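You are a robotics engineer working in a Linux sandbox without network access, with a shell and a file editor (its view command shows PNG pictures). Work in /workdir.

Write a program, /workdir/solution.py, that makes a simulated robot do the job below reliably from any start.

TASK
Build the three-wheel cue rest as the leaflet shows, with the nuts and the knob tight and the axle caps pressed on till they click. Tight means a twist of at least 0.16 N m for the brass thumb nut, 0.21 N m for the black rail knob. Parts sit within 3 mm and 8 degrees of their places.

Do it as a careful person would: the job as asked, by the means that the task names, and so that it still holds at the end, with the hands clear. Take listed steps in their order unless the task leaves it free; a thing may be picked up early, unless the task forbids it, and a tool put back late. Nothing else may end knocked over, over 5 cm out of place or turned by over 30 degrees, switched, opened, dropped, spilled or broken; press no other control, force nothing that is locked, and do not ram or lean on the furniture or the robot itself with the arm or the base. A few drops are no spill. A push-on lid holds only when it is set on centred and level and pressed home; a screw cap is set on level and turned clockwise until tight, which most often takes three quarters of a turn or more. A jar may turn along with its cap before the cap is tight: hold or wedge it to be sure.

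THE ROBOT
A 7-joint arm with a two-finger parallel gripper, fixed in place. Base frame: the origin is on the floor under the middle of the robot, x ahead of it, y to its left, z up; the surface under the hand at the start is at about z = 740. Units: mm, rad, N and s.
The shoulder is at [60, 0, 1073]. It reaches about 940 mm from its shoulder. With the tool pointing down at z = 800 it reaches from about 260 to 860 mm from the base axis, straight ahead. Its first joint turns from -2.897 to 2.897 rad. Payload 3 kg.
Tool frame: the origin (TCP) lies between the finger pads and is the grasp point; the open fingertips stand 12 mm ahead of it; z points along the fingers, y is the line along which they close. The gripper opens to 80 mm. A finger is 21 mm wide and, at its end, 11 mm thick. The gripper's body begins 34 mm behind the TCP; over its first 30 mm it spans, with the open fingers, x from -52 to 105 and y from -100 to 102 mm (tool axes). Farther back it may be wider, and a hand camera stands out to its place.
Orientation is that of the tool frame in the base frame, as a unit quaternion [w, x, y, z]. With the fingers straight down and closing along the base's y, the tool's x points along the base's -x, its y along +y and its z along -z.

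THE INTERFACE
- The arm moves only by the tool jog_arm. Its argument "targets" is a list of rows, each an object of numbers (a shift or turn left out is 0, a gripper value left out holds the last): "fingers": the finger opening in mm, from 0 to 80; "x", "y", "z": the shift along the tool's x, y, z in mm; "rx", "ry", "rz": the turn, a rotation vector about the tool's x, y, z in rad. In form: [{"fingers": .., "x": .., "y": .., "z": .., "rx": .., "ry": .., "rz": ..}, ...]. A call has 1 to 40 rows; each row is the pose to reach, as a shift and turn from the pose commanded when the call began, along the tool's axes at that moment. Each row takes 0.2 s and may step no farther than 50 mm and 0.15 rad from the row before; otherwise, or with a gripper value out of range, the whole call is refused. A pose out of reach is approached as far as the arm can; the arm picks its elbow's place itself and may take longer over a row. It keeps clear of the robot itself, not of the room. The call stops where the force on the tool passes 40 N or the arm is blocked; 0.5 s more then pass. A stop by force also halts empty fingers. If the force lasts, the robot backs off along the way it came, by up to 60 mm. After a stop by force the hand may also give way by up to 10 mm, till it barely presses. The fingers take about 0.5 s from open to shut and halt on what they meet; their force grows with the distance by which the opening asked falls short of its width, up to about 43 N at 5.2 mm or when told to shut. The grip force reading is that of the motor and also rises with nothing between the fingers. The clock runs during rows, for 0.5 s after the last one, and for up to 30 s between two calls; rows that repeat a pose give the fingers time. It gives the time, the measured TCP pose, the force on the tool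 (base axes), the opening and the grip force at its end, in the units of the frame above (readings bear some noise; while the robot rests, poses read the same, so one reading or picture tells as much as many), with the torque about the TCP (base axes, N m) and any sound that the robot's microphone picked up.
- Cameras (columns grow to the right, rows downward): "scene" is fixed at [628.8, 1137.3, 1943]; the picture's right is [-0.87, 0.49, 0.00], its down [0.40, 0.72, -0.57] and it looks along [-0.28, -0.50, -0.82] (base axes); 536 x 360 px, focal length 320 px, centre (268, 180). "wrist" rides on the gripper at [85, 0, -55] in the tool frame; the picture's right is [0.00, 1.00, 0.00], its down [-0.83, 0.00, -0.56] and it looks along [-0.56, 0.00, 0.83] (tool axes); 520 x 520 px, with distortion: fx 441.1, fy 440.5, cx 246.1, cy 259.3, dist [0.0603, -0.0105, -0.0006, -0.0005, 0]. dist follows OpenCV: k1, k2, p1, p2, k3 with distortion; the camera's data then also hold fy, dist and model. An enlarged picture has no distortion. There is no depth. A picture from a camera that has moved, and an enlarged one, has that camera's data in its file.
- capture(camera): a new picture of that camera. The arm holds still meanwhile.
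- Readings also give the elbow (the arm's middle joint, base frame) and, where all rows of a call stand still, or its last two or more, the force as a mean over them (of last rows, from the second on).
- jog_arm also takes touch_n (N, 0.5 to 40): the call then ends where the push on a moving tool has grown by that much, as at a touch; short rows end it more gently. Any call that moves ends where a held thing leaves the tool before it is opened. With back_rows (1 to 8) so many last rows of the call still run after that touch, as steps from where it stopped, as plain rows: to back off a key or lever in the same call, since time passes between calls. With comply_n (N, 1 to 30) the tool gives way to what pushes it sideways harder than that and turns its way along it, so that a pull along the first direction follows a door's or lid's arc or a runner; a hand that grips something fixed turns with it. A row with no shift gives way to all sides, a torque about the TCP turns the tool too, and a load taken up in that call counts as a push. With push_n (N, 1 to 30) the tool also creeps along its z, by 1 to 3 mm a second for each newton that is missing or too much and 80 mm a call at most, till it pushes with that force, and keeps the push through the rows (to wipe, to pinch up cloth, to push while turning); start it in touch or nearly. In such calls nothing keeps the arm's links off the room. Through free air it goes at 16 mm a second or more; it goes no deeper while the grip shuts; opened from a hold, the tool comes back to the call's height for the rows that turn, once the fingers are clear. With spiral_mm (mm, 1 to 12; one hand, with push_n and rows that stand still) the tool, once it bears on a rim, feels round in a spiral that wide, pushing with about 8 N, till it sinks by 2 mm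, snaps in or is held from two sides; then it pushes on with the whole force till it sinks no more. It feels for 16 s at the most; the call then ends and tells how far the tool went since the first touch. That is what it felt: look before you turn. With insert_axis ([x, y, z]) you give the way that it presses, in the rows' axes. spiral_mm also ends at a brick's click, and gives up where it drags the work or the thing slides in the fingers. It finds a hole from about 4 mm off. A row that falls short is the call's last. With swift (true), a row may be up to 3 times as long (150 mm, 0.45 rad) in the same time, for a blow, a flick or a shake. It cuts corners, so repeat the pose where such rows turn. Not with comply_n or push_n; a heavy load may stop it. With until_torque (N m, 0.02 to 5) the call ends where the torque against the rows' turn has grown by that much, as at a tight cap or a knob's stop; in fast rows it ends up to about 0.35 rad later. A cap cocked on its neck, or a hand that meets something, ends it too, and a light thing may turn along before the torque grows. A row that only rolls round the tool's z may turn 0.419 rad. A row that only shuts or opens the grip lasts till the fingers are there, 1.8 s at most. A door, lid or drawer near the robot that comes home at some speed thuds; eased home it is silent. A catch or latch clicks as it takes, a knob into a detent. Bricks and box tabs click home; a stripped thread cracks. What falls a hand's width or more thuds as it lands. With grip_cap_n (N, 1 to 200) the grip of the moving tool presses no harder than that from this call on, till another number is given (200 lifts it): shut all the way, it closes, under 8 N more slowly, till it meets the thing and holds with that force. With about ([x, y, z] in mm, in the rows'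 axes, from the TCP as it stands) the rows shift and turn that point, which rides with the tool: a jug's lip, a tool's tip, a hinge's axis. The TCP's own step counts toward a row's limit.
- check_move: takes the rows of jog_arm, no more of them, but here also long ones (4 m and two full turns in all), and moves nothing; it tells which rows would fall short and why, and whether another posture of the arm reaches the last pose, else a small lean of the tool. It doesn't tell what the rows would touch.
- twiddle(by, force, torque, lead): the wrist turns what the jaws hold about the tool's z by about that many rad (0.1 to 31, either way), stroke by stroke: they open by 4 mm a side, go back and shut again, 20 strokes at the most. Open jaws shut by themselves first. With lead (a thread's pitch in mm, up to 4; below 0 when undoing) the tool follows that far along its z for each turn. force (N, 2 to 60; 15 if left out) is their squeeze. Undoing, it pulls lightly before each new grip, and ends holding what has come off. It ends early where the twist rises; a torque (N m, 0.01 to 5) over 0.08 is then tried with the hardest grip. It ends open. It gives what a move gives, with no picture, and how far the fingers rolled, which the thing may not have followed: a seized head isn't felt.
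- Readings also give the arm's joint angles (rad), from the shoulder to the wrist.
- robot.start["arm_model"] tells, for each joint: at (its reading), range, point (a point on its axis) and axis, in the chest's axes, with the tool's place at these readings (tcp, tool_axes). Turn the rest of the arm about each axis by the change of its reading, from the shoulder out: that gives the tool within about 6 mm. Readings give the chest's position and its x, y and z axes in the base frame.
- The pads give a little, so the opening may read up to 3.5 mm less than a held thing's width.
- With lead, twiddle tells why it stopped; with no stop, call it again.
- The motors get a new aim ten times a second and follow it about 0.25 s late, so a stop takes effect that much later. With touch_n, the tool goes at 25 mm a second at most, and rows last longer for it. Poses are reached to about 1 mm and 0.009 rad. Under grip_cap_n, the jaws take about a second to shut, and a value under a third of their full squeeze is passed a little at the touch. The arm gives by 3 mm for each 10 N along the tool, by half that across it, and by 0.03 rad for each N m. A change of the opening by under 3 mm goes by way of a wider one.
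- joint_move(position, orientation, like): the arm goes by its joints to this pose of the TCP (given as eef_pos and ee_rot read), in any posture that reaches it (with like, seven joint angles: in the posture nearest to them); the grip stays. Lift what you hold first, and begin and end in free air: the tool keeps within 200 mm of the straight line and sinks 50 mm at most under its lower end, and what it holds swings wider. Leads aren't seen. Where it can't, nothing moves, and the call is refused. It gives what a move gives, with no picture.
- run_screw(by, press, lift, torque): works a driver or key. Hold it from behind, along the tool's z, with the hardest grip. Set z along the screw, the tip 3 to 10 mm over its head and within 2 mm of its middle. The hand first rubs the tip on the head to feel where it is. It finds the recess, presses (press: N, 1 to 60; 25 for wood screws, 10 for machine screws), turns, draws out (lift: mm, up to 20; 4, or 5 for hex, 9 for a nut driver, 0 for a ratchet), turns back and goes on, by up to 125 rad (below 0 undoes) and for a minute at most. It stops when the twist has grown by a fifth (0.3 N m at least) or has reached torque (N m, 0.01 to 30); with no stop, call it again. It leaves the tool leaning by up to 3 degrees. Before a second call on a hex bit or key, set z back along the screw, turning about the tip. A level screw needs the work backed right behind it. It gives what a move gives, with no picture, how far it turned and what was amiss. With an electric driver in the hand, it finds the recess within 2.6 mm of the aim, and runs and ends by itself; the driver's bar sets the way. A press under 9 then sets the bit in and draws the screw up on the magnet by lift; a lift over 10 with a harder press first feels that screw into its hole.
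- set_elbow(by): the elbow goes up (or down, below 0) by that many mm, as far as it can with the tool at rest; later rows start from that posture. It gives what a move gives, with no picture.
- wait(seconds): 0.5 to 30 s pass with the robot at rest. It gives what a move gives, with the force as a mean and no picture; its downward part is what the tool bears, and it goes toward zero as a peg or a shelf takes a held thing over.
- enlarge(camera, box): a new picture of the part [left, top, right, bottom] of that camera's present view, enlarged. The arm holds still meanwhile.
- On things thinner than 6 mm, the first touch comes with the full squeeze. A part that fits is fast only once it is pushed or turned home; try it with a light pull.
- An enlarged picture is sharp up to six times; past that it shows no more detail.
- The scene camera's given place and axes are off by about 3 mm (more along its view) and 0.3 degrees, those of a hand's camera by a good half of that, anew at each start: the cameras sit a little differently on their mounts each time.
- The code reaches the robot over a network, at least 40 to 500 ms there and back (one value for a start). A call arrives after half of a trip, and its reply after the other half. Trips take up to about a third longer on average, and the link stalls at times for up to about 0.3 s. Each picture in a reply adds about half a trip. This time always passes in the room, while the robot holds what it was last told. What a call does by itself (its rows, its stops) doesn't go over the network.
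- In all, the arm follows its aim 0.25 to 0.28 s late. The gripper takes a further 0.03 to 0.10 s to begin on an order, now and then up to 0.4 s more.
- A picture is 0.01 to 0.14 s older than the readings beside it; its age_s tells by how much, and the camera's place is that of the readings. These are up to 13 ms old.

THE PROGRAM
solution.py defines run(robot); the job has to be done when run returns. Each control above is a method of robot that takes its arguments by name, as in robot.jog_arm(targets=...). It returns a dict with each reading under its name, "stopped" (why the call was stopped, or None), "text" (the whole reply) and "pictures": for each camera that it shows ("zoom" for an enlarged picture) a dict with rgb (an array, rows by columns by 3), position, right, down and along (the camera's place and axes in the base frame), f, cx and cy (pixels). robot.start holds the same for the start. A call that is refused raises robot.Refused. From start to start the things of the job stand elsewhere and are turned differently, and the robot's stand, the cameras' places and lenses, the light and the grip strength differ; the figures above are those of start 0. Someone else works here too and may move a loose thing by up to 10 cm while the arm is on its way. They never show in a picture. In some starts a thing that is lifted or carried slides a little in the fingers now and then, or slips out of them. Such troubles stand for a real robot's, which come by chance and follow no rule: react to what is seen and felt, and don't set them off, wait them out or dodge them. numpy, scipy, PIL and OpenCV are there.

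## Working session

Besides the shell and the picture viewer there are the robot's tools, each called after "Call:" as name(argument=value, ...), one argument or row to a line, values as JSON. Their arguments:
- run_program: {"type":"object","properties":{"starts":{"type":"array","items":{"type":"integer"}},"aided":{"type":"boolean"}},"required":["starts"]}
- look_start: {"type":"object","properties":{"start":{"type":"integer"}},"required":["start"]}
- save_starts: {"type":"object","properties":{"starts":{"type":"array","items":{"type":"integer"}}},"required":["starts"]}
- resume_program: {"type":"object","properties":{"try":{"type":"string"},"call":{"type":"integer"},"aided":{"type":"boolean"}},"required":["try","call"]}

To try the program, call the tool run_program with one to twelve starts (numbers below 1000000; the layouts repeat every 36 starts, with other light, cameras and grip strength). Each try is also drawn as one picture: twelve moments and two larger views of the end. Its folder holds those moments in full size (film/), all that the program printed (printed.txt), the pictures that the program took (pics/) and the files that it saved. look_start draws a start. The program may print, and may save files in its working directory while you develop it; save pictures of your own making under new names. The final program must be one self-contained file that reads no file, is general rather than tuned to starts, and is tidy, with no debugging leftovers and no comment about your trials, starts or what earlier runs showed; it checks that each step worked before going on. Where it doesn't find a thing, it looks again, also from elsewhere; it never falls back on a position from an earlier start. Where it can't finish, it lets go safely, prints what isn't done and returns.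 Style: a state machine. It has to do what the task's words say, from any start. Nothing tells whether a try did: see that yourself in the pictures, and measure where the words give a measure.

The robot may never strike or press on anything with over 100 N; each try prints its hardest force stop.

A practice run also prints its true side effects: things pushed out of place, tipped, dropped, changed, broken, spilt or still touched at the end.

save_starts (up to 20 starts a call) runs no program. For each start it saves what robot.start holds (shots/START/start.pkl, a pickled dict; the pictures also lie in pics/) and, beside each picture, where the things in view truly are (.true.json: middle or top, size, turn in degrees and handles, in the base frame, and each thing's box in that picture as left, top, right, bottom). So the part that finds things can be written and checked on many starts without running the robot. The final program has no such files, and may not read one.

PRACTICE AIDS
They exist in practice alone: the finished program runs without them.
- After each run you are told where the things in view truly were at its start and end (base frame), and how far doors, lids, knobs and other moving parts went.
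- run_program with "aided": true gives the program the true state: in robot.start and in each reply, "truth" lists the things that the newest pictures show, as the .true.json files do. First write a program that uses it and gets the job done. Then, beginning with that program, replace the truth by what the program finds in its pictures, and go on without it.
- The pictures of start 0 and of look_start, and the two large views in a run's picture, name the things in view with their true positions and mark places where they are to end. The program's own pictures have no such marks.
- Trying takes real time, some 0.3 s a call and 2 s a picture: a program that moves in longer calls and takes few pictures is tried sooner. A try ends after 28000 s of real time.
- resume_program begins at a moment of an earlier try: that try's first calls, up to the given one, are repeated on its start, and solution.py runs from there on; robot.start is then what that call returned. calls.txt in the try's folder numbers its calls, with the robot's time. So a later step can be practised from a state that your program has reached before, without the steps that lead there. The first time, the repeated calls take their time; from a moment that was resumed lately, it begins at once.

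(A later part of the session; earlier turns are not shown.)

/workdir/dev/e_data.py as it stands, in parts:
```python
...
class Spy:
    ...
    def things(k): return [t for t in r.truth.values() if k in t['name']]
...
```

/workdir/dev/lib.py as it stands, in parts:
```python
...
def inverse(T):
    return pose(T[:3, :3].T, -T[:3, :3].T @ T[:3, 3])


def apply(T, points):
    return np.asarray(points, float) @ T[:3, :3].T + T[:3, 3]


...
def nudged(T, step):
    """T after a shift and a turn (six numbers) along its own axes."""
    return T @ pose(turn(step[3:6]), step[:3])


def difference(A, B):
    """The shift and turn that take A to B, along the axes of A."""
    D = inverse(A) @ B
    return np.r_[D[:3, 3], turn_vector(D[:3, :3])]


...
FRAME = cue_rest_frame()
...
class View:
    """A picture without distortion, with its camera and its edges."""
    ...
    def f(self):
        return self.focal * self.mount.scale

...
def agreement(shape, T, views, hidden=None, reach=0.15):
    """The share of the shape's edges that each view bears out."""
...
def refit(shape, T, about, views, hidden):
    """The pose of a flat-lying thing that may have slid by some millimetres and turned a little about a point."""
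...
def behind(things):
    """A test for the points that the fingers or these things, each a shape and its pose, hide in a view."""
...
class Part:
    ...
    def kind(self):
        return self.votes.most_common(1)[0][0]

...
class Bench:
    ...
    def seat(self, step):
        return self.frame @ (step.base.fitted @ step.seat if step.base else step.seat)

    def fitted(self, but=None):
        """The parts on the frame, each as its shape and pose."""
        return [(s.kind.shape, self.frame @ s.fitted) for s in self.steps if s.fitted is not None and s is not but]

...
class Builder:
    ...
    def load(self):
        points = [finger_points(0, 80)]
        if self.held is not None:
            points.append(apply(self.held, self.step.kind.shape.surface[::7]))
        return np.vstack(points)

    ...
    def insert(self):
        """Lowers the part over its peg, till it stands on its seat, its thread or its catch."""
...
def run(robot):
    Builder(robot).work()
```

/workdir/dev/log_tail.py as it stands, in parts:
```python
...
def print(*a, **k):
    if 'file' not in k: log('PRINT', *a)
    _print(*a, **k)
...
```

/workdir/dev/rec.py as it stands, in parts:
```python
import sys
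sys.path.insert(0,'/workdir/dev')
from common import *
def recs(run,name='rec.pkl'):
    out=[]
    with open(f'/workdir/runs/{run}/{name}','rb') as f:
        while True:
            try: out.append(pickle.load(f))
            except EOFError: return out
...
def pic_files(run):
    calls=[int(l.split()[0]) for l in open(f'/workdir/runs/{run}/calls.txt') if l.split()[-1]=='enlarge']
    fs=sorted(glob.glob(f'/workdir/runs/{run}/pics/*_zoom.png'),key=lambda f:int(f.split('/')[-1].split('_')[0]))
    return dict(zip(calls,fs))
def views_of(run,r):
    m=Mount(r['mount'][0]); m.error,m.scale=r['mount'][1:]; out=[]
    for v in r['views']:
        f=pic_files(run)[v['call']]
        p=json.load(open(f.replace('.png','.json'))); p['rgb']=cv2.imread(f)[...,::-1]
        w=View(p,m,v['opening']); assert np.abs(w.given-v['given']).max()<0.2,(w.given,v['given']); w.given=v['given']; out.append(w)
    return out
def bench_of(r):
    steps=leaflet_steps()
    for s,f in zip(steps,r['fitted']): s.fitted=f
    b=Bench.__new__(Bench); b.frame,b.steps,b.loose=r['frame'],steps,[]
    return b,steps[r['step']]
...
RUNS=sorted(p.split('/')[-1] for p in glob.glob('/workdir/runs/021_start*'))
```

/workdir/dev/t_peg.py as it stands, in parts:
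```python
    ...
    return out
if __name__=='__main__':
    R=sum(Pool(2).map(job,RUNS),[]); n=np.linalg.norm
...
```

```bash
cd /workdir; cat > dev/t_frame.py <<'EOF'
import sys; sys.path.insert(0,'/workdir/dev')
from rec import *
from multiprocessing import Pool
np.set_printoptions(precision=2,suppress=True,linewidth=200)
def job(run):
    out=[]; rng=np.random.default_rng(1); pf=pic_files(run)
    for r in [r for r in recs(run) if r['what']=='seat'][::5]:
        close=views_of(run,r)[0]; f=pf[r['views'][0]['call']-1]
        p=json.load(open(f.replace('.png','.json'))); p['rgb']=cv2.imread(f)[...,::-1]; views=[View(p,close.mount,close.opening),close]
        b,step=bench_of(r); things=b.fitted()
        if r['held'] is not None: things.append((step.kind.shape,r['tool']@r['held']))
        hidden=behind(things); F=r['frame']; mid=b.seat(step)[:3,3]
        s=np.r_[rng.uniform(-2,2,2),0,0,0,rng.uniform(-.04,.04)]; t=time.time()
        G=refit(FRAME,nudged(F,s),mid,views,hidden); t=time.time()-t
        e=apply(G@inverse(F),mid)-mid
        out.append((run[4:],r['views'][0]['call'],r['step'],s[[0,1,5]],e[:2],difference(F,G)[5],agreement(FRAME,F,views,hidden),agreement(FRAME,G,views,hidden),t))
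    return out
if __name__=='__main__':
    R=sum(Pool(2).map(job,RUNS),[]); n=np.linalg.norm
    bad=[r for r in R if n(r[4])>.7 or abs(r[5])>.015]
    for r in bad[:25]: print(*r[:5],'%.3f'%r[5],*r[6:8])
    print(len(R),len(bad),np.mean([r[8] for r in R]),np.percentile([r[6].min() for r in R],[0,5,50]))
EOF
export OMP_NUM_THREADS=1 OPENBLAS_NUM_THREADS=1; time python3 dev/t_frame.py
```

```text
start11 210 2 [ 1.31 -0.36  0.  ] [0.95 0.01] -0.003 [0.31 0.36] [0.34 0.35]
start12 66 0 [ 0.05  1.8  -0.03] [2.41 2.28] -0.056 [0.6  0.56] [0.6  0.58]
start15 62 0 [ 0.05  1.8  -0.03] [-1.53  1.54] -0.039 [0.43 0.44] [0.37 0.37]
start17 61 0 [ 0.05  1.8  -0.03] [-1.14  1.18] -0.028 [0.59 0.58] [0.58 0.59]
start8 62 0 [ 0.05  1.8  -0.03] [-1.58  1.59] -0.042 [0.41 0.42] [0.37 0.36]
93 5 0.6760379499004733 [0.21 0.3  0.43]
real	0m47.804s
user	1m8.720s
sys	0m7.002s
```

```bash
cd /workdir && ls && wc -l src/* && cat src/80_builder*
```

```text
dev
pics
runs
shots
solution.py
src
start0
tmp
   100 src/10_geometry.py
   114 src/20_shapes.py
   162 src/25_models.py
   184 src/30_view.py
   147 src/35_search.py
   151 src/50_arm.py
    78 src/55_eyes.py
   197 src/60_finding.py
   163 src/65_bench.py
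   261 src/70_plans.py
   508 src/80_builder.py
  2065 total
# ---------------------------------------------------------------- the job

SEEK_BEARINGS = (-0.8, -0.27, 0.27, 0.8, 1.25)
LOOK_ALIKES = {WASHER: (SPACER, CAP), SPACER: (WASHER, CAP), CAP: (WASHER, SPACER), KNOB: (CAP,), BAR: (KNOB,)}
STROKE_START, STROKE, TWIST_START = 3.2, 4.9, 1.6
SEEN = 0.22         # the least share of a part's edges that must be found
PATIENCE = 16       # the hitches that one step may have


class Hitch(Exception):
    """Something didn't go as it should."""


def expect(condition, trouble):
    if not condition:
        raise Hitch(trouble)


class Builder:
    """The job as a state machine: each state is a method that returns the next, or None at the end."""

    def __init__(self, robot):
        self.robot, self.arm = robot, Arm(robot)
        self.eyes = Eyes(robot, self.arm)
        self.steps, self.bench = leaflet_steps(), None
        self.step, self.part = self.steps[0], None
        self.held, self.width = None, 0.0       # the carried part's pose in the tool's frame, and its width
        self.seating = None                     # its pose on the seat, and how far above that it is let go
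        self.lost_at, self.searches = None, 0

    def work(self):
        state = self.find_frame
        while state:
            if self.step.hitches >= PATIENCE:
                state = self.give_up
            try:
                state = state()
            except (Hitch, self.robot.Refused) as hitch:
                print(f"{self.step.kind.name}: {hitch}")
                self.step.hitches += 1
                state = self.recover

    # ---- moving and looking

    def load(self):
        points = [finger_points(0, 80)]
        if self.held is not None:
            points.append(apply(self.held, self.step.kind.shape.surface[::7]))
        return np.vstack(points)

    def way_to(self, goal, *then):
        """A way over everything to the goal, from which the arm can go on to the further poses, or None."""
        ways = islice(routes(self.bench.skyline, self.arm.aim, goal, self.load()), 3)
        return next((way for way in ways if self.arm.can_move(*way, *then)), None)

    def travel(self, *way):
        expect(self.arm.move(*way, rest=2), "the arm was stopped on its way")

    def go(self, goal, *then):
        way = self.way_to(goal, *then)
        if way:
            self.travel(*way)
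        return bool(way)

    def rise(self):
        """Straight up, till the hand and what it holds are above everything."""
        for _ in range(3):
            short = 6 - self.bench.skyline.room(apply(self.arm.aim, self.load()), 0)
            if short < 1 or self.arm.move(shifted(self.arm.aim, UP * short), rest=2):
                return
        raise Hitch("the hand doesn't come up")

    def take(self, tool):
        """Feels its way to the tool pose and grips. Gives the pose at which the fingers shut."""
        arm = self.arm
        if arm.move(tool, step=5, touch_n=5):
            arm.settle(tool, 0.8)
        reached = arm.pose
        expect(distance(reached, tool) < 2.5, "the fingers met something")
        arm.grip(self.width)
        expect(self.holds_on(), "the fingers missed the part")
        return reached

    def let_go(self):
        self.held = None
        self.arm.fingers(self.width + RELEASE)
        self.rise()
        self.arm.fingers(80)

    def visit(self, target, away, yaw, pitch=0.0, unlike=()):
        """Brings the camera to where it shows the target."""
        self.arm.untwist()
        found = stations(self.bench, self.eyes, target, away, yaw, pitch, unlike)
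        expect(any(self.go(T) for T in islice(found, 10)), "there is no place to look from")

    def hidden(self, but=None, frame=True):
        """A test for what the fingers, the carried part and the things on the frame hide."""
        things = self.bench.fitted(but) + [(FRAME, self.bench.frame)] * frame
        if self.held is not None:
            things.append((self.step.kind.shape, self.arm.pose @ self.held))
        return behind(things)

    def holds_on(self):
        return self.width - 4 < self.arm.opening < self.width + 3

    def look_in_hand(self):
        kind, hidden = self.step.kind, behind([])
        view = self.eyes.close_up(apply(self.arm.pose, self.held[:3, 3]), kind.shape.radius + 10)
        self.held = in_hand(kind, view, self.held, hidden)
        seen = agreement(kind.shape, view.tool @ self.held, [view], hidden)[0]
        expect(self.holds_on() and seen > SEEN, "the part isn't in the hand as it should be")

    def look_at_seat(self):
        """Measures the frame, which has some play, and the arm under the seat anew. Gives the close view."""
        bench, step, kind = self.bench, self.step, self.step.kind
        middle = bench.seat(step)[:3, 3] + UP * kind.rise / 2
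        views = [self.eyes.whole(), self.eyes.close_up(middle, kind.shape.radius + 20)]
        bench.frame = refit(FRAME, bench.frame, middle, views, self.hidden(frame=False))
        if step.base:
            T = refit(ARM.shape, bench.frame @ step.base.fitted, middle, views, self.hidden(but=step.base))
            step.base.fitted = inverse(bench.frame) @ T
        return views[1]

    def look_on_peg(self, views):
        """Measures the step's part on its peg. Gives its shift from the seat, or None if it isn't seen."""
        step, seat, hidden = self.step, self.bench.seat(self.step), self.hidden(but=self.step)
        T = on_peg(step.kind, views, seat, hidden)
        if agreement(step.kind.shape, T, views, hidden).mean() < SEEN:
            return None
        step.fitted = inverse(self.bench.frame) @ T
        return difference(seat, T)

    # ---- states: finding things

    def find_frame(self):
        arm, eyes = self.arm, self.eyes
        here = bearing(arm.pose[:3, 3] - SHOULDER)
        for angle in sorted(SEEK_BEARINGS, key=lambda angle: abs(angle - here)):
            target = SHOULDER * [1, 1, 0] + heading(angle) * (590 + 40 * (self.step.hitches % 3)) + UP * PLATE
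            arm.untwist()
            arm.move(eyes.station(target, 500, angle, 0.12), rest=2)
            middle = grey_ring(eyes.whole())
            if middle is not None:
                arm.move(eyes.station(middle, 370, bearing(middle - SHOULDER), 0.2), rest=2)
                frame = frame_near(eyes.close_up(middle, 160), middle)
                if frame is not None:
                    self.bench = Bench(frame, self.steps)
                    return self.survey
        raise Hitch("the frame isn't to be seen")

    def overview(self, yaw):
        views = []
        for y in (-300, 0, 300):
            self.visit(apply(self.bench.board, [15, y, 0]), 470, yaw, 0.25)
            views += self.eyes.quarters()
        return views

    def survey(self):
        """Calibrates the camera on the frame, and charts the board, the leaflet and the parts."""
        bench, eyes = self.bench, self.eyes
        wide, near, middle = self.overview(0.0), [], apply(bench.frame, [10, 0, 0])
        for yaw in (2.9, 1.2, -1.3):
            self.visit(middle, 290, yaw, 0.1, near)
            near.append(eyes.close_up(middle, 130))
        for spoke, yaw in zip(SPOKES, (-0.8, 0.8, 2.4)):
            self.visit(apply(bench.frame, 70 * heading(spoke)), 150, yaw)
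            near.append(eyes.whole())
        eyes.refine_mount()
        bench.frame = calibrate(eyes.mount, FRAME, bench.frame, near + wide,
                                np.repeat(narrowing(4, 0.2), 2), level(bench.frame))
        expect(agreement(FRAME, bench.frame, near, reach=0.25).min() > SEEN, "the frame doesn't look as it should")
        board = bench.frame @ inverse(FRAME_ON_BOARD)
        board = fit(SLAB, board, wide, narrowing(3, 0.3), prior=level(board))
        bench.lay_out(board, Chart(wide, board, [], (140, -400), (300, 400)).leaflet())
        bench.notice(wide)
        bench.charted = True
        return self.choose

    def choose(self):
        """Takes up the leaflet's next step, and the likeliest part for it."""
        self.step = next((step for step in self.steps if not step.done), self.step)
        kind = self.step.kind
        if self.step.done:
            return self.finish
        if self.step.fitted is not None:
            return self.check
        parts = [part for part in self.bench.loose if part.failures < 3
                 and (part.votes[kind] or not part.known and part.kind in LOOK_ALIKES.get(kind, ()))]
        if not parts or self.lost_at is not None:
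            return self.search
        self.part = min(parts, key=lambda part: part.failures - 1.5 * min(part.votes[kind], 0.8) - 3 * part.guessed
                        + (part.kind is not kind) + distance(part.pose, self.arm.pose) / 2000)
        return self.inspect

    def search(self):
        """Looks again: round the place where a part went missing, or else all over the table."""
        bench, place, self.lost_at = self.bench, self.lost_at, None
        if place is not None:
            place = np.r_[place[:2], BOARD]
            for yaw in (0.0, 2.0):
                self.visit(place, 300, yaw, 0.25)
                bench.notice([self.eyes.whole()], place)
            return self.comb if np.linalg.norm(place - bench.frame[:3, 3]) < 220 else self.choose
        self.searches += 1
        self.step.hitches += 1
        bench.notice(self.overview((0.0, 1.2, 2.8, -1.2)[self.searches % 4]))
        for part in bench.loose:
            part.failures, part.known = min(part.failures, 2), False
        return self.choose if self.searches % 2 else self.comb

    def comb(self):
        """Goes over the frame, patch by patch, for the outline of a part that may have fallen onto it."""
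        bench, kind, guesses = self.bench, self.step.kind, []
        middle, count = bench.frame @ pose(None, (10, 0, 8)), 2 if kind.long else 4
        self.visit(middle[:3, 3], 380, 0.7 * (self.step.hitches % 4), 0.45)
        bench.frame = refit(FRAME, bench.frame, middle[:3, 3], [self.eyes.close_up(middle[:3, 3], 130)],
                            self.hidden(frame=False))
        span = 124 / count
        ticks = (2 * np.arange(count) + 1 - count) * span
        for place in middle[:3, 3] + grid(ticks, ticks, [0]):
            view = blank(self.eyes.close_up(place, span + kind.shape.radius + 4), bench.built())
            T = guess(kind, view, place, span + 1)
            guesses.append(Part(kind, T, agreement(kind.shape, T, [view], reach=0.3)[0], guessed=True))
        guesses.sort(key=lambda part: -part.votes[kind])
        bench.loose += [part for part in guesses[:3] if part.votes[kind] > SEEN]
        return self.choose

    def inspect(self):
        """Measures the chosen part from two sides."""
        bench, part, views = self.bench, self.part, []
        part.views = []
        for yaw in np.array([-0.5, 1.1]) + 0.9 * part.failures:
            self.visit(part.pose[:3, 3], 180, yaw, 0.0, views)
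            bench.notice([self.eyes.whole()], part.pose[:3, 3])
            if part not in bench.loose:
                return self.choose
            size = max(part.kind.shape.radius, self.step.kind.shape.radius)
            views.append(blank(self.eyes.close_up(part.pose[:3, 3], size + 16), bench.built()))
        hidden, wanted = self.hidden(), {step.kind for step in self.steps if step.fitted is None}
        kinds = wanted & {self.step.kind, part.kind, *LOOK_ALIKES.get(part.kind, ())}
        found = {kind: locate(kind, views, part.pose, hidden) for kind in kinds}
        scores = {kind: likeness(kind, T, views, hidden) for kind, T in found.items()}
        kind = max(scores, key=lambda kind: scores[kind] + 0.1 * np.log(kind.shape.radius))
        if scores[kind] < 0.26:
            part.failures += 1
            if part.guessed:
                bench.loose.remove(part)
            return self.choose
        bench.measured(part, kind, found[kind], views)
        return self.pick if kind is self.step.kind else self.choose

    # ---- states: handling a part

    def pick(self):
        arm, part, kind = self.arm, self.part, self.step.kind
        for grasp in islice(Planner(self.bench, self.step, part).grasps(), 12):
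            if way := self.way_to(shifted(grasp.tool, -50 * grasp.approach), grasp.tool):
                break
        else:
            return self.drag
        arm.fingers(grasp.opening)
        self.travel(*way)
        view, hidden = self.eyes.close_up(part.pose[:3, 3], kind.shape.radius + 8), self.hidden()
        T = fit(kind.shape, part.pose, [view], narrowing(0.6), hidden, anchor(part.pose, np.eye(3), [0.4] * 3 + [0.03] * 3))
        expect(agreement(kind.shape, T, [view], hidden)[0] > 0.7 * SEEN, "the part isn't where it was")
        part.tried.append(grasp.tool[:3, :3])
        self.width = grasp.width
        held = inverse(self.take(grasp.tool)) @ part.pose
        held[1, 3] = grasp.held[1, 3]
        expect(arm.move(shifted(arm.aim, -12 * grasp.approach), step=4, rest=0, touch_n=12), "the part doesn't come up")
        self.held = kind.upright(held, -UP)
        self.bench.loose.remove(part)
        self.travel(shifted(arm.aim, -25 * grasp.approach))
        self.look_in_hand()
        return self.carry

    def drag(self):
        """Draws a part that the fingers can't get round to a handier place, under the shut fingertips."""
        arm, part = self.arm, self.part
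        for poses in islice(Planner(self.bench, self.step, part).drags(), 10):
            if way := self.way_to(shifted(poses[0], UP * 20), poses[0], poses[-1]):
                break
        else:
            part.failures += 1
            raise Hitch("the fingers can't get at the part")
        arm.fingers(0)
        self.travel(*way)
        arm.move(shifted(poses[0], UP * -4), step=2.5, touch_n=3)
        start = arm.pose
        arm.follow([shifted(start, (P - poses[0])[:3, 3]) for P in poses[:1] * 3 + poses + poses[-1:]], push_n=6)
        part.pose, part.views = shifted(part.pose, (arm.pose - start)[:3, 3] * [1, 1, 0]), []
        self.rise()
        arm.fingers(80)
        self.step.hitches += 1
        return self.inspect

    def carry(self):
        """Takes the part to above its peg, if it can be mounted as it is held."""
        self.arm.untwist()
        planner = Planner(self.bench, self.step, None)
        if planner.is_square(self.held, self.width):
            for seat, gap in islice(planner.seatings(self.held, self.width), 8):
                S = seat @ inverse(self.held)
                if self.go(shifted(S, UP * (self.step.kind.rise + 14)), S):
                    self.seating = inverse(self.bench.seat(self.step)) @ seat, gap
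                    return self.insert
        return self.lay_down

    def lay_down(self):
        """Sets the part down, as upright as may be, where it is easy to take."""
        arm, part = self.arm, self.part
        layings = Planner(self.bench, self.step, None).layings(self.held, self.width, arm.pose[:3, 3])
        expect(any(self.go(shifted(L, UP * 20), L) for L in islice(layings, 10)), "there is no place to set it down")
        arm.move(shifted(arm.aim, UP * -30), step=3, touch_n=3)
        part.pose, part.views, part.tried = arm.pose @ self.held, [], []
        self.bench.loose.append(part)
        self.let_go()
        self.step.hitches += 1
        return self.inspect

    def height(self):
        """How far the carried part is above its seat."""
        return (self.arm.pose @ self.held - self.bench.seat(self.step))[2, 3]

    def over_seat(self, height):
        return shifted(self.bench.seat(self.step) @ self.seating[0] @ inverse(self.held), UP * height)

    def insert(self):
        """Lowers the part over its peg, till it stands on its seat, its thread or its catch."""
        arm, kind, gap = self.arm, self.step.kind, self.seating[1]
        stand = kind.thread.run if kind.thread else gap
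        for attempt in range(3):
            arm.sounds.clear()
            self.look_at_seat()
            self.travel(self.over_seat(kind.rise + 4))
            self.look_in_hand()
            if lean_in_hand(self.held) > kind.lean + 0.05:
                return self.lay_down
            self.travel(self.over_seat(kind.rise + 2.5))
            arm.settle(self.over_seat(kind.rise + 2.5), 0.45)
            arm.move(shifted(arm.aim, UP * ((gap + 1 if gap else -1) - kind.rise - 2.5)), step=2.5, touch_n=4)
            if kind is CAP:
                self.step.fast = self.press()
            elif self.height() > stand + 2.5:
                arm.move(shifted(arm.aim, UP * (stand - self.height())), step=2.5, touch_n=9)
                if attempt and self.height() > kind.rise - 2:
                    arm.send([{"z": 0}] * 5, push_n=5, spiral_mm=3)
            expect(self.holds_on(), "the part has left the hand")
            if self.step.fast if kind is CAP else self.height() < kind.rise - 2:
                self.step.fitted = inverse(self.bench.frame) @ arm.pose @ self.held
                if kind.thread:
                    self.held = None
                    return self.screw
                self.let_go()
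                return self.check
            self.travel(shifted(arm.aim, UP * (kind.rise + 14 - self.height())))
        raise Hitch("the part doesn't go onto its peg")

    def press(self):
        """Presses a cap home; true once it has clicked."""
        arm = self.arm
        for force in (5, 8, 12):
            if not arm.sounds or self.height() > 1.5:
                arm.send([{"z": 0}] * 8, push_n=force)
        return self.height() < 1.5 and arm.sounds[-1:] in (["snap"], ["click"])

    def wind_back(self, yaw):
        """Opens, and turns the upright hand round the nut or knob to this yaw."""
        arm, step = self.arm, self.step
        arm.fingers(self.width + RELEASE)
        if slant(-arm.aim[:3, 2]) > 0.03:
            self.travel(self.round_nut(posture(arm.aim)[0]))
        arm.roll(posture(arm.aim)[0] - yaw)

    def round_nut(self, yaw):
        hold, middle = self.step.kind.holds[0], self.bench.seat(self.step)[:3, 3]
        middle[2] = apply(self.bench.frame @ self.step.fitted, hold.middle)[2] + FINGER_TIP - hold.depth
        return pose(tool_axes(yaw + bearing(middle - SHOULDER)), middle)

    def grip_nut(self):
        arm = self.arm
        expect(arm.move(self.round_nut(posture(arm.aim)[0]), step=4, touch_n=8), "the fingers met something")
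        arm.grip(self.width)
        expect(self.holds_on(), "the fingers missed the part")

    def screw(self):
        """Runs a nut or knob down its stud, stroke by stroke, till it bears on its seat."""
        arm, step, thread = self.arm, self.step, self.step.kind.thread
        bears = False
        for stroke in range(20):
            self.wind_back(STROKE_START)
            if bears or stroke % 3 == 0:
                off = self.look_on_peg([self.look_at_seat()])
                expect(off is not None, "it isn't on its stud")
                if bears and off[2] < 0.8:
                    return self.tighten
            self.grip_nut()
            height = (self.bench.frame @ step.fitted - self.bench.seat(step))[2, 3]
            if height > thread.run - 1.2:
                arm.send([{"z": 0}] * 4, push_n=5)
            yaw = posture(arm.pose)[0]
            arm.roll(STROKE, lead=thread.pitch, until_torque=0.08)
            bears = "torque" in arm.stop
            sunk = thread.pitch * (yaw - posture(arm.pose)[0]) / (2 * np.pi)
            step.fitted = shifted(step.fitted, -UP * min(sunk, height))
        raise Hitch("it doesn't run down its stud")

    def tighten(self):
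        """Twists it till it has stood more than the twist asked for, twice in one grip."""
        for torque in self.step.kind.thread.torques:
            self.wind_back(TWIST_START)
            self.look_at_seat()
            self.grip_nut()
            if self.arm.twist(1.3, torque) and self.arm.twist(0.9, torque):
                self.step.fast = True
                self.let_go()
                return self.check
        raise Hitch("it doesn't get tight")

    def check(self):
        """Looks whether the step's part sits in its place, and sees to it if it doesn't."""
        bench, step, views = self.bench, self.step, []
        for more in (0.0, 1.5, -1.5):
            self.visit(bench.seat(step)[:3, 3], 160, np.clip(posture(self.arm.aim)[0], -0.5, 2.0) + more, 0.0, views)
            views.append(self.look_at_seat())
            off = self.look_on_peg(views)
            if off is not None and np.linalg.norm(off[:3]) < 1.6 and np.linalg.norm(off[3:]) < 0.08 and step.fast:
                step.done = True
                for earlier in step.disturbs:
                    earlier.done = False
                return self.choose
        self.step.hitches += 1
        if off is not None and step.kind.thread:
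            return self.take_nut
        if off is not None and step.kind is ARM and off[2] < 1.5:
            return self.centre
        for later in self.steps[self.steps.index(step):]:
            later.done = False
        fitted, step.fitted, step.fast = step.fitted, None, step.kind.rests
        if off is None:
            self.lost_at = bench.seat(step)[:3, 3]
            return self.search
        self.part = Part(step.kind, bench.frame @ fitted)
        bench.loose.append(self.part)
        bench.measured(self.part, step.kind, self.part.pose, views)
        return self.pick

    def take_nut(self):
        """Goes back to a nut or knob that is on its stud."""
        self.width = self.step.kind.holds[0].width
        self.arm.fingers(self.width + RELEASE)
        expect(self.go(shifted(self.round_nut(EASY_YAW), UP * 25)), "it is out of reach")
        self.grip_nut()
        return self.screw

    def centre(self):
        """Slides an arm along its slot, till the stud is in the middle."""
        arm, hold, T = self.arm, ARM.holds[0], self.bench.frame @ self.step.fitted
        place, self.width = apply(T, hold.middle) + UP * (FINGER_TIP - hold.depth), hold.width
        tools = sorted((pose(tool_axes(bearing(T[:3, 0]) + end), place) for end in (0, np.pi)), key=wrist_turn)
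        arm.fingers(self.width + RELEASE)
        expect(any(self.go(shifted(G, UP * 35), G) for G in tools), "it is out of reach")
        self.take(shifted(arm.aim, UP * -35))
        arm.settle(shifted(arm.pose, (self.bench.seat(self.step) - T)[:3, 3] * [1, 1, 0]), 0.6)
        self.let_go()
        return self.check

    # ---- states: ending and mending

    def recover(self):
        """Gets the hand free and empty after a hitch."""
        arm = self.arm
        if self.bench is None or not self.bench.charted:
            return self.find_frame
        arm.wait()
        if self.held is not None and self.holds_on():
            self.rise()
            return self.lay_down
        dropped = self.held is not None
        self.width = min(arm.opening, 80 - RELEASE)
        self.let_go()
        if dropped:
            self.lost_at = arm.pose[:3, 3]
            if np.linalg.norm((self.lost_at - self.bench.seat(self.step)[:3, 3])[:2]) < 45:
                return self.check
        return self.choose

    def give_up(self):
        """Lets go safely and tells what isn't done."""
        left = Counter(step.kind.name for step in self.steps if not step.done)
        print("Not done:", ", ".join(f"{count} x {name}" for name, count in left.items()))
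        try:
            if self.held is not None and self.holds_on():
                self.lay_down()
            elif self.bench:
                self.width = min(self.arm.opening, 80 - RELEASE)
                self.let_go()
        except (Hitch, self.robot.Refused) as hitch:
            print("The hand isn't clear:", hitch)

    def finish(self):
        """Takes the hand well away from the finished cue rest."""
        self.visit(self.bench.frame[:3, 3], 330, 0.0)
        print("The cue rest is built.")


def run(robot):
    Builder(robot).work()
```

```bash
cd /workdir && cat src/10_geometry.py src/20_shapes.py src/25_models.py
```

```text
import heapq
import re
from collections import Counter, namedtuple
from contextlib import suppress
from functools import cache, cached_property
from itertools import islice, product, takewhile

import cv2
import numpy as np
from numpy.lib.stride_tricks import sliding_window_view
from scipy.linalg import block_diag
from scipy.spatial.transform import Rotation

UP = np.array([0.0, 0.0, 1.0])
FREE = 1e6


# ---------------------------------------------------------------- geometry

def unit(v):
    v = np.asarray(v, float)
    return v / np.maximum(np.linalg.norm(v, axis=-1, keepdims=True), 1e-12)


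def grid(*axes):
    return np.stack(np.meshgrid(*axes, indexing="ij"), -1).reshape(-1, len(axes))


def turn(vector):
    return Rotation.from_rotvec(vector).as_matrix()


def turn_vector(R):
    return Rotation.from_matrix(R).as_rotvec()


def turn_between(a, b):
    """The smallest rotation that takes the unit vector a to b."""
    axis = np.cross(a, b)
    if np.linalg.norm(axis) < 1e-9:
        axis = np.cross(a, [1.0, 0.0, 0.0] if abs(a[0]) < 0.9 else [0.0, 1.0, 0.0])
    return turn(unit(axis) * np.arccos(np.clip(np.dot(a, b), -1, 1)))


def pose(R=None, p=(0, 0, 0)):
    T = np.eye(4)
    if R is not None:
        T[:3, :3] = R
    T[:3, 3] = p
    return T


def inverse(T):
    return pose(T[:3, :3].T, -T[:3, :3].T @ T[:3, 3])


def apply(T, points):
    return np.asarray(points, float) @ T[:3, :3].T + T[:3, 3]


def shifted(T, by):
    return pose(T[:3, :3], T[:3, 3] + by)


def nudged(T, step):
    """T after a shift and a turn (six numbers) along its own axes."""
    return T @ pose(turn(step[3:6]), step[:3])


def difference(A, B):
    """The shift and turn that take A to B, along the axes of A."""
    D = inverse(A) @ B
    return np.r_[D[:3, 3], turn_vector(D[:3, :3])]


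def distance(A, B):
    return float(np.linalg.norm(A[:3, 3] - B[:3, 3]))


def wrap(angle, low=-np.pi):
    return (angle - low) % (2 * np.pi) + low


def heading(angle):
    return np.array([np.cos(angle), np.sin(angle), 0.0])


def bearing(v):
    return float(np.arctan2(v[1], v[0]))


def slant(axis):
    """The angle between an axis and the vertical."""
    return float(np.arccos(np.clip(axis[2], -1, 1)))


def ramp(value, low, high):
    return np.clip((value - low) / (high - low), 0, 1)


# ---------------------------------------------------------------- shapes
# A shape is a list of bodies. A body tells which points lie inside it and where an
# eye at a given place sees its edges, as rows of: point, direction, slack (mm).

def straight_edge(a, b, gap, slack=0.0):
    a, b = np.asarray(a, float), np.asarray(b, float)
    count = max(2, int(np.linalg.norm(b - a) / gap))
    s = (np.arange(count)[:, None] + 0.5) / count
    return np.c_[a + (b - a) * s, np.tile(unit(b - a), (count, 1)), np.full(count, slack)]


def round_edge(radius, centre, gap, slack=0.0, arc=(0.0, 2 * np.pi)):
    count = max(3, int(radius * (arc[1] - arc[0]) / gap))
    a = arc[0] + (arc[1] - arc[0]) * (np.arange(count) + 0.5) / count
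    out = np.c_[np.cos(a), np.sin(a), 0 * a]
    return np.c_[out * radius + centre, np.cross(UP, out), np.full(count, slack)]


class Turned:
    """A body of revolution about z. Profile and bore are lists of (radius, z), bottom up;
    rings are its visible circles (radius, z, slack), walls its sides (radius, z, z, slack)."""

    def __init__(self, profile, rings, walls=(), bore=(), at=(0, 0, 0), gap=1.2):
        self.profile, self.bore = np.array(profile, float), np.array(bore, float)
        self.walls, self.at, self.gap = walls, np.array(at, float), gap
        self.rings = np.vstack([round_edge(r, self.at + UP * z, gap, slack) for r, z, slack in rings])

    def inside(self, points, skin):
        q = points - self.at
        r, z = np.hypot(q[..., 0], q[..., 1]), q[..., 2]
        within = (z > self.profile[0, 1] + skin) & (z < self.profile[-1, 1] - skin)
        within &= r < np.interp(z, self.profile[:, 1], self.profile[:, 0]) - skin
        if len(self.bore):
            within &= r > np.interp(z, self.bore[:, 1], self.bore[:, 0]) + skin
        return within

    def edges(self, eye):
        found = [self.rings]
        to_eye = eye - self.at
        away = np.hypot(to_eye[0], to_eye[1])
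        for r, low, high, slack in self.walls:
            if away > 3 * r:
                for side in (-1, 1):
                    foot = self.at + r * heading(bearing(to_eye) + side * np.arccos(r / away))
                    found.append(straight_edge(foot + UP * low, foot + UP * high, self.gap * 0.7, slack))
        return np.vstack(found)

    def surface(self):
        lines = [np.linspace(a, b, 2 + int(np.linalg.norm(b - a) / 1.5))
                 for a, b in zip(self.profile, self.profile[1:])]
        lines += [np.c_[np.linspace(1, r, int(r)), np.full(int(r), z)] for r, z in self.profile[[0, -1]]]
        points = np.vstack([round_edge(r, self.at + UP * z, 1.5)[:, :3] for r, z in np.vstack(lines)])
        return points[self.inside(points, -0.05)]


class Block:
    """A box with upright holes, each given as (x, half length, half width, corner radius)."""

    def __init__(self, size, at=(0, 0, 0), holes=(), gap=2.5, slack=0.1, feet=True, yaw=0.0):
        self.half, self.place, self.holes = np.array(size) / 2, pose(turn(UP * yaw), at), holes
        corners = grid((-1, 1), (-1, 1), (-1, 1))
        lines = [straight_edge(a * self.half, b * self.half, gap, slack)
                 for a in corners for b in corners if (b - a).sum() == 2 and (b >= a).all() and (feet or b[2] > 0)]
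        for x, length, width, r in holes:
            for z in (-self.half[2], self.half[2]):
                for k, (sx, sy) in enumerate(((1, 1), (-1, 1), (-1, -1), (1, -1))):
                    centre = [x + sx * (length - r), sy * (width - r), z]
                    lines.append(round_edge(r, centre, gap / 2, slack, (k * np.pi / 2, (k + 1) * np.pi / 2)))
                for y in (-width, width) if length > r else ():
                    lines.append(straight_edge([x - length + r, y, z], [x + length - r, y, z], gap / 2, slack))
        lines = np.vstack(lines)
        self.lines = np.c_[apply(self.place, lines[:, :3]), lines[:, 3:6] @ self.place[:3, :3].T, lines[:, 6]]

    def inside(self, points, skin):
        q = apply(inverse(self.place), points)
        within = (np.abs(q) < self.half - skin).all(-1)
        for x, length, width, r in self.holes:
            within &= np.hypot(np.maximum(np.abs(q[..., 0] - x) - length + r, 0),
                               np.maximum(np.abs(q[..., 1]) - width + r, 0)) > r + skin
        return within

    def edges(self, eye):
        return self.lines

    def surface(self):
        points = grid(*[np.linspace(-h, h, 2 + int(2 * h / 1.5)) for h in self.half])
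        points = apply(self.place, points[(np.abs(points) > self.half - 1e-6).any(1)])
        return points[self.inside(points, -0.05)]


class Shape:
    STEPS = np.array([0.5, 1, 1.6, 2.4, 3.4, 4.6, 6, 8, 10, 13, 16, 20, 25, 31, 38])[:, None, None]

    def __init__(self, *bodies):
        self.bodies = bodies

    @cached_property
    def surface(self):
        return np.vstack([b.surface() for b in self.bodies])

    @cached_property
    def radius(self):
        return np.linalg.norm(self.surface, axis=1).max()

    def inside(self, points, skin=0.0):
        return np.any([b.inside(points, skin) for b in self.bodies], axis=0)

    def edges(self, eye):
        """The edge rows that the shape itself doesn't hide from the eye."""
        rows = np.vstack([b.edges(eye) for b in self.bodies])
        sight = rows[:, :3] + unit(eye - rows[:, :3]) * self.STEPS
        return rows[~self.inside(sight, 0.1).any(0)]


# ---------------------------------------------------------------- the kit

TABLE, BOARD, POSTS, PLATE = 740.0, 749.0, 757.0, 761.0     # heights of the tops
SPOKES = (np.pi, np.pi / 3, -np.pi / 3)
STUD_RADIUS, STUD_LENGTH = 80.0, 23.0
RAIL = np.array([111.0, 0.0, 14.1])                         # the foot of the rail stud
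SLOT_X, AXLE_X, AXLE_LENGTH = 21.8, -29.1, 25.0             # along a slide arm


def peg(radius, height, tip, bevel, at):
    return Turned([(radius, 0), (radius, height - bevel), (tip, height)], [(tip, height, 0.05)],
                  [(radius, 1, height - bevel, 0.1)], at=at, gap=1.0)


def holed(radius, z, bevel):
    """The two circles of a hole's bevelled mouth in a face at z."""
    return [(radius + bevel, z, 0.0), (radius, z - np.sign(z) * bevel, 0.0)]


def both_faces(rings):
    return rings + [(r, -z, slack) for r, z, slack in rings]


def bevelled_bore(radius, half, bevel):
    return [(radius + bevel, -half), (radius, bevel - half), (radius, half - bevel), (radius + bevel, half)]


def hand_nut(radius, flute, collar, shoulder, half, bore):
    """A fluted head on a round collar, with a threaded bore."""
    mean = radius - flute
    rings = [(mean - 0.5, half, flute), (mean, half - 0.7, flute), (mean, shoulder, flute), (collar, 0.1 - half, 0.15)]
    return Shape(Turned([(collar, -half), (collar, shoulder), (mean, shoulder), (mean, half - 0.7), (mean - 0.5, half)],
                        rings + both_faces(holed(bore, half, 0.5)),
                        [(radius - flute / 3, shoulder, half - 0.7, flute * 0.7), (collar, -half, shoulder, 0.05)],
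                        bevelled_bore(bore, half, 0.5)))


def cue_rest_frame():
    """Its origin is the middle of the plate's top; x points to the rail block."""
    plate = Turned([(99.8, -12), (99.8, -1), (99, 0)], [(98.9, 0, 0.3), (99.6, -1, 0.3), (26.6, 0, 0.2)],
                   bore=[(26.2, -12), (26.2, -1), (26.6, 0)], gap=4)
    block = Block((32.1, 109.5, 26), (RAIL[0], 0, RAIL[2] - 13), slack=0.25, feet=False)
    studs = [peg(2.95, STUD_LENGTH, 1.96, 1, STUD_RADIUS * heading(a)) for a in SPOKES]
    pins = [peg(3.05, 7.5, 1.6, 1.3, RAIL + [0, y, 0]) for y in (-38, 38)]
    ribs = [Block((36, 3.8, 4), turn(UP * a) @ [76, y, 2], slack=0.35, gap=3, feet=False, yaw=a)
            for a in SPOKES for y in (-12.6, 12.6)]
    return Shape(plate, block, peg(3.95, STUD_LENGTH, 2.9, 1, RAIL), *studs, *pins, *ribs)


FRAME = cue_rest_frame()

# The board's origin is the middle of its top; it has the frame's axes.
BOARD_SIZE = np.array([280, 700])
FRAME_ON_BOARD = pose(None, (-21.6, 0, PLATE - BOARD))
SLAB = Shape(Block((*BOARD_SIZE, 9), (0, 0, -4.5), gap=6, slack=0.3, feet=False))
POST_PLACES = np.array([(x, 160, 0) for x in (-87, -27, 33)])
FITTINGS = Shape(*[peg(7, POSTS - BOARD, 6.9, 0.1, at) for at in POST_PLACES],
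                 *[peg(7, 11, 6.9, 0.1, (-98, y, 0)) for y in (-76.5, 76.5)],
                 *[Block((33, 16, 16), (88.5, y, 8)) for y in (-63, 63)], Block((14, 50, 16), (112, 0, 8)))
TABLE_FRONT = -183
LABEL = np.array([(-136, 227), (-123, 337)])

# The leaflet's origin is the middle of its foot; it leans back along x.
LEAFLET_WIDTH, LEAFLET_DEPTH, LEAFLET_HEIGHT = 420, 134, 265


# A hold: the pads close round an `axis`, or along a `normal` across it, on faces `width` apart. They may
# bear on the points of `patch`, at best on `full` of them. The fingertips pass the `middle` by `depth`.
Hold = namedtuple("Hold", "middle axis normal width depth patch full cost")
X, Y = np.eye(3)[:2]


def round_hold(z, half, width, depth, x=0, cost=0.0):
    return [Hold((x, 0, z), UP, None, width, depth, grid([x], [0], z + np.linspace(-half, half, 21)), 21, cost)]


def flat_holds(length, normal, width, height, depth, places):
    along, across = grid(np.arange(0.5 - length / 2, length / 2), np.arange(0.5 - height / 2, height / 2)).T
    patch = np.outer(along, X) + np.outer(across, np.cross(X, normal))
    return [Hold((x, 0, 0), X, normal, width, depth, patch, 190, cost) for x, cost in places]


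class Kind:
    """A kind of part. `rise`: how far above its seat it meets its peg. `drop`: how far above its seat
    it may be let go. `lean`: how far it may lean in the hand. `turns`: how it may be turned on its
    seat. `thread`: the pitch, the run from the first turn to the seat, and the torques to try for."""

    def __init__(self, name, shape, holds, rise, drop=0.0, lean=0.3, turns=24, two_sided=False, thread=None):
        self.name, self.shape, self.holds = name, shape, holds
        self.rise, self.drop, self.lean, self.turns = rise, drop, lean, turns
        self.two_sided, self.thread = two_sided, thread
        self.long, self.rests = turns <= 2, drop > 0

    def upright(self, T, up=UP):
        """The same pose, with a two-sided part's axis on the side of `up`."""
        return T @ pose(turn(X * np.pi)) if self.two_sided and T[:3, 2] @ up < 0 else T

    def bottom(self, T):
        return float(apply(T, self.shape.surface)[:, 2].min())


Thread = namedtuple("Thread", "pitch run torques")

ARM = Kind("slide arm",
           Shape(Block((79.8, 19.7, 10), holes=[(SLOT_X, 5.8, 3.7, 2.6)]),
                 peg(3.97, AXLE_LENGTH, 2.8, 1.2, (AXLE_X, 0, 5))),
           flat_holds(80, Y, 20, 10, 3.0, ((-15, 0), (-28, 0.6), (4, 0.8), (24, 1.4)))
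           + round_hold(21, 8, 8, 5.0, x=AXLE_X, cost=2.5),
           rise=23, drop=3.0, turns=1)
BAR = Kind("clamp bar",
           Shape(Block((99.7, 21.8, 10), holes=[(x, r, r, r) for x, r in ((-38, 3.85), (0, 4.85), (38, 3.85))])),
           flat_holds(100, Y, 22, 10, 3.0, ((0, 0), (-18, 0.6), (18, 0.6), (-36, 2), (36, 2)))
           + flat_holds(100, UP, 10, 22, -3.0, ((0, 1),)),
           rise=23, drop=1.5, turns=2, two_sided=True)
WASHER = Kind("washer",
              Shape(Turned([(9.95, -1), (9.95, 1)], both_faces([(9.85, 0.95, 0.1)] + holed(3.4, 1, 0.3)),
                           bore=bevelled_bore(3.4, 1, 0.3))),
              round_hold(0, 1, 20, 2.8), rise=13, drop=5.0, two_sided=True)
SPACER = Kind("spacer",
              Shape(Turned([(7.5, -4), (7.5, 4)], both_faces([(7.35, 3.95, 0.1)] + holed(4.4, 4, 0.5)),
                           [(7.5, -3.7, 3.7, 0.0)], bevelled_bore(4.4, 4, 0.5), gap=1.0)),
              round_hold(0, 4, 15, 2.4), rise=25, drop=3.0, two_sided=True)
WHEEL = Kind("wheel",
             Shape(Turned([(11.5, -5), (13, -3.5), (13, 3.5), (11.5, 5)],
                          both_faces([(13, 3.5, 0.0), (11.5, 5, 0.0), (8.5, 5, 0.05)] + holed(4.4, 5, 0.6)),
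                          [(13, -3.5, 3.5, 0.0)], bevelled_bore(4.4, 5, 0.6))),
             round_hold(0, 3.5, 26, 3.3), rise=17, drop=3.0, two_sided=True)
CAP = Kind("axle cap",
           Shape(Turned([(7.5, -5.5), (7.5, 4), (6.8, 4.8), (2, 5.5)],
                        [(7.4, -5.45, 0.1), (6.8, 4.8, 0.1), (4.2, -5.5, 0.2)], [(7.5, -5.3, 4, 0.0)],
                        [(4.2, -5.5), (4.2, 2), (-1, 2.1)], gap=0.8)),
           round_hold(-0.7, 4.7, 15, 2.0), rise=7, lean=0.1)
NUT = Kind("thumb nut", hand_nut(13.0, 0.3, 8.05, -1.2, 7.5, 3.4), round_hold(3.1, 4.2, 26, 6.5),
           rise=11, lean=0.15, thread=Thread(1.0, 5.5, (0.24, 0.22, 0.20)))
KNOB = Kind("rail knob", hand_nut(17.0, 0.8, 8.9, -2.3, 9.5, 4.4), round_hold(3.6, 5.8, 34, 6.5),
            rise=13, lean=0.15, thread=Thread(1.25, 8.0, (0.30, 0.27, 0.25)))


class Step:
    """One part of the leaflet and its seat: on the frame, or on the part of an earlier step."""

    def __init__(self, kind, seat, base=None):
        self.kind, self.seat, self.base = kind, seat, base
        self.fitted = None      # the part's pose on the frame, once it is there
        self.fast = kind.rests
        self.done, self.hitches = False, 0
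        self.disturbs = []      # earlier steps that are checked once more after this one


def leaflet_steps():
    spokes = [pose(turn(UP * a), STUD_RADIUS * heading(a)) for a in SPOKES]
    arms = [Step(ARM, spoke @ pose(None, (-SLOT_X, 0, 5))) for spoke in spokes]
    on_studs = [Step(kind, shifted(spoke, UP * z)) for kind, z in ((WASHER, 11), (NUT, 19.5)) for spoke in spokes]
    on_axles = [Step(kind, pose(None, (AXLE_X, 0, z)), arm)
                for kind, z in ((SPACER, 9), (WHEEL, 18), (CAP, 29.2)) for arm in arms]
    on_rail = [Step(kind, pose(turn(UP * np.pi / 2), RAIL + UP * z)) for kind, z in ((BAR, 5), (KNOB, 19.5))]
    for arm, washer in zip(arms, on_studs):
        washer.disturbs = [arm]
    on_rail[-1].disturbs = [step for step in on_studs + on_axles if step.kind in (NUT, CAP)]
    return arms + on_studs + on_axles + on_rail
```

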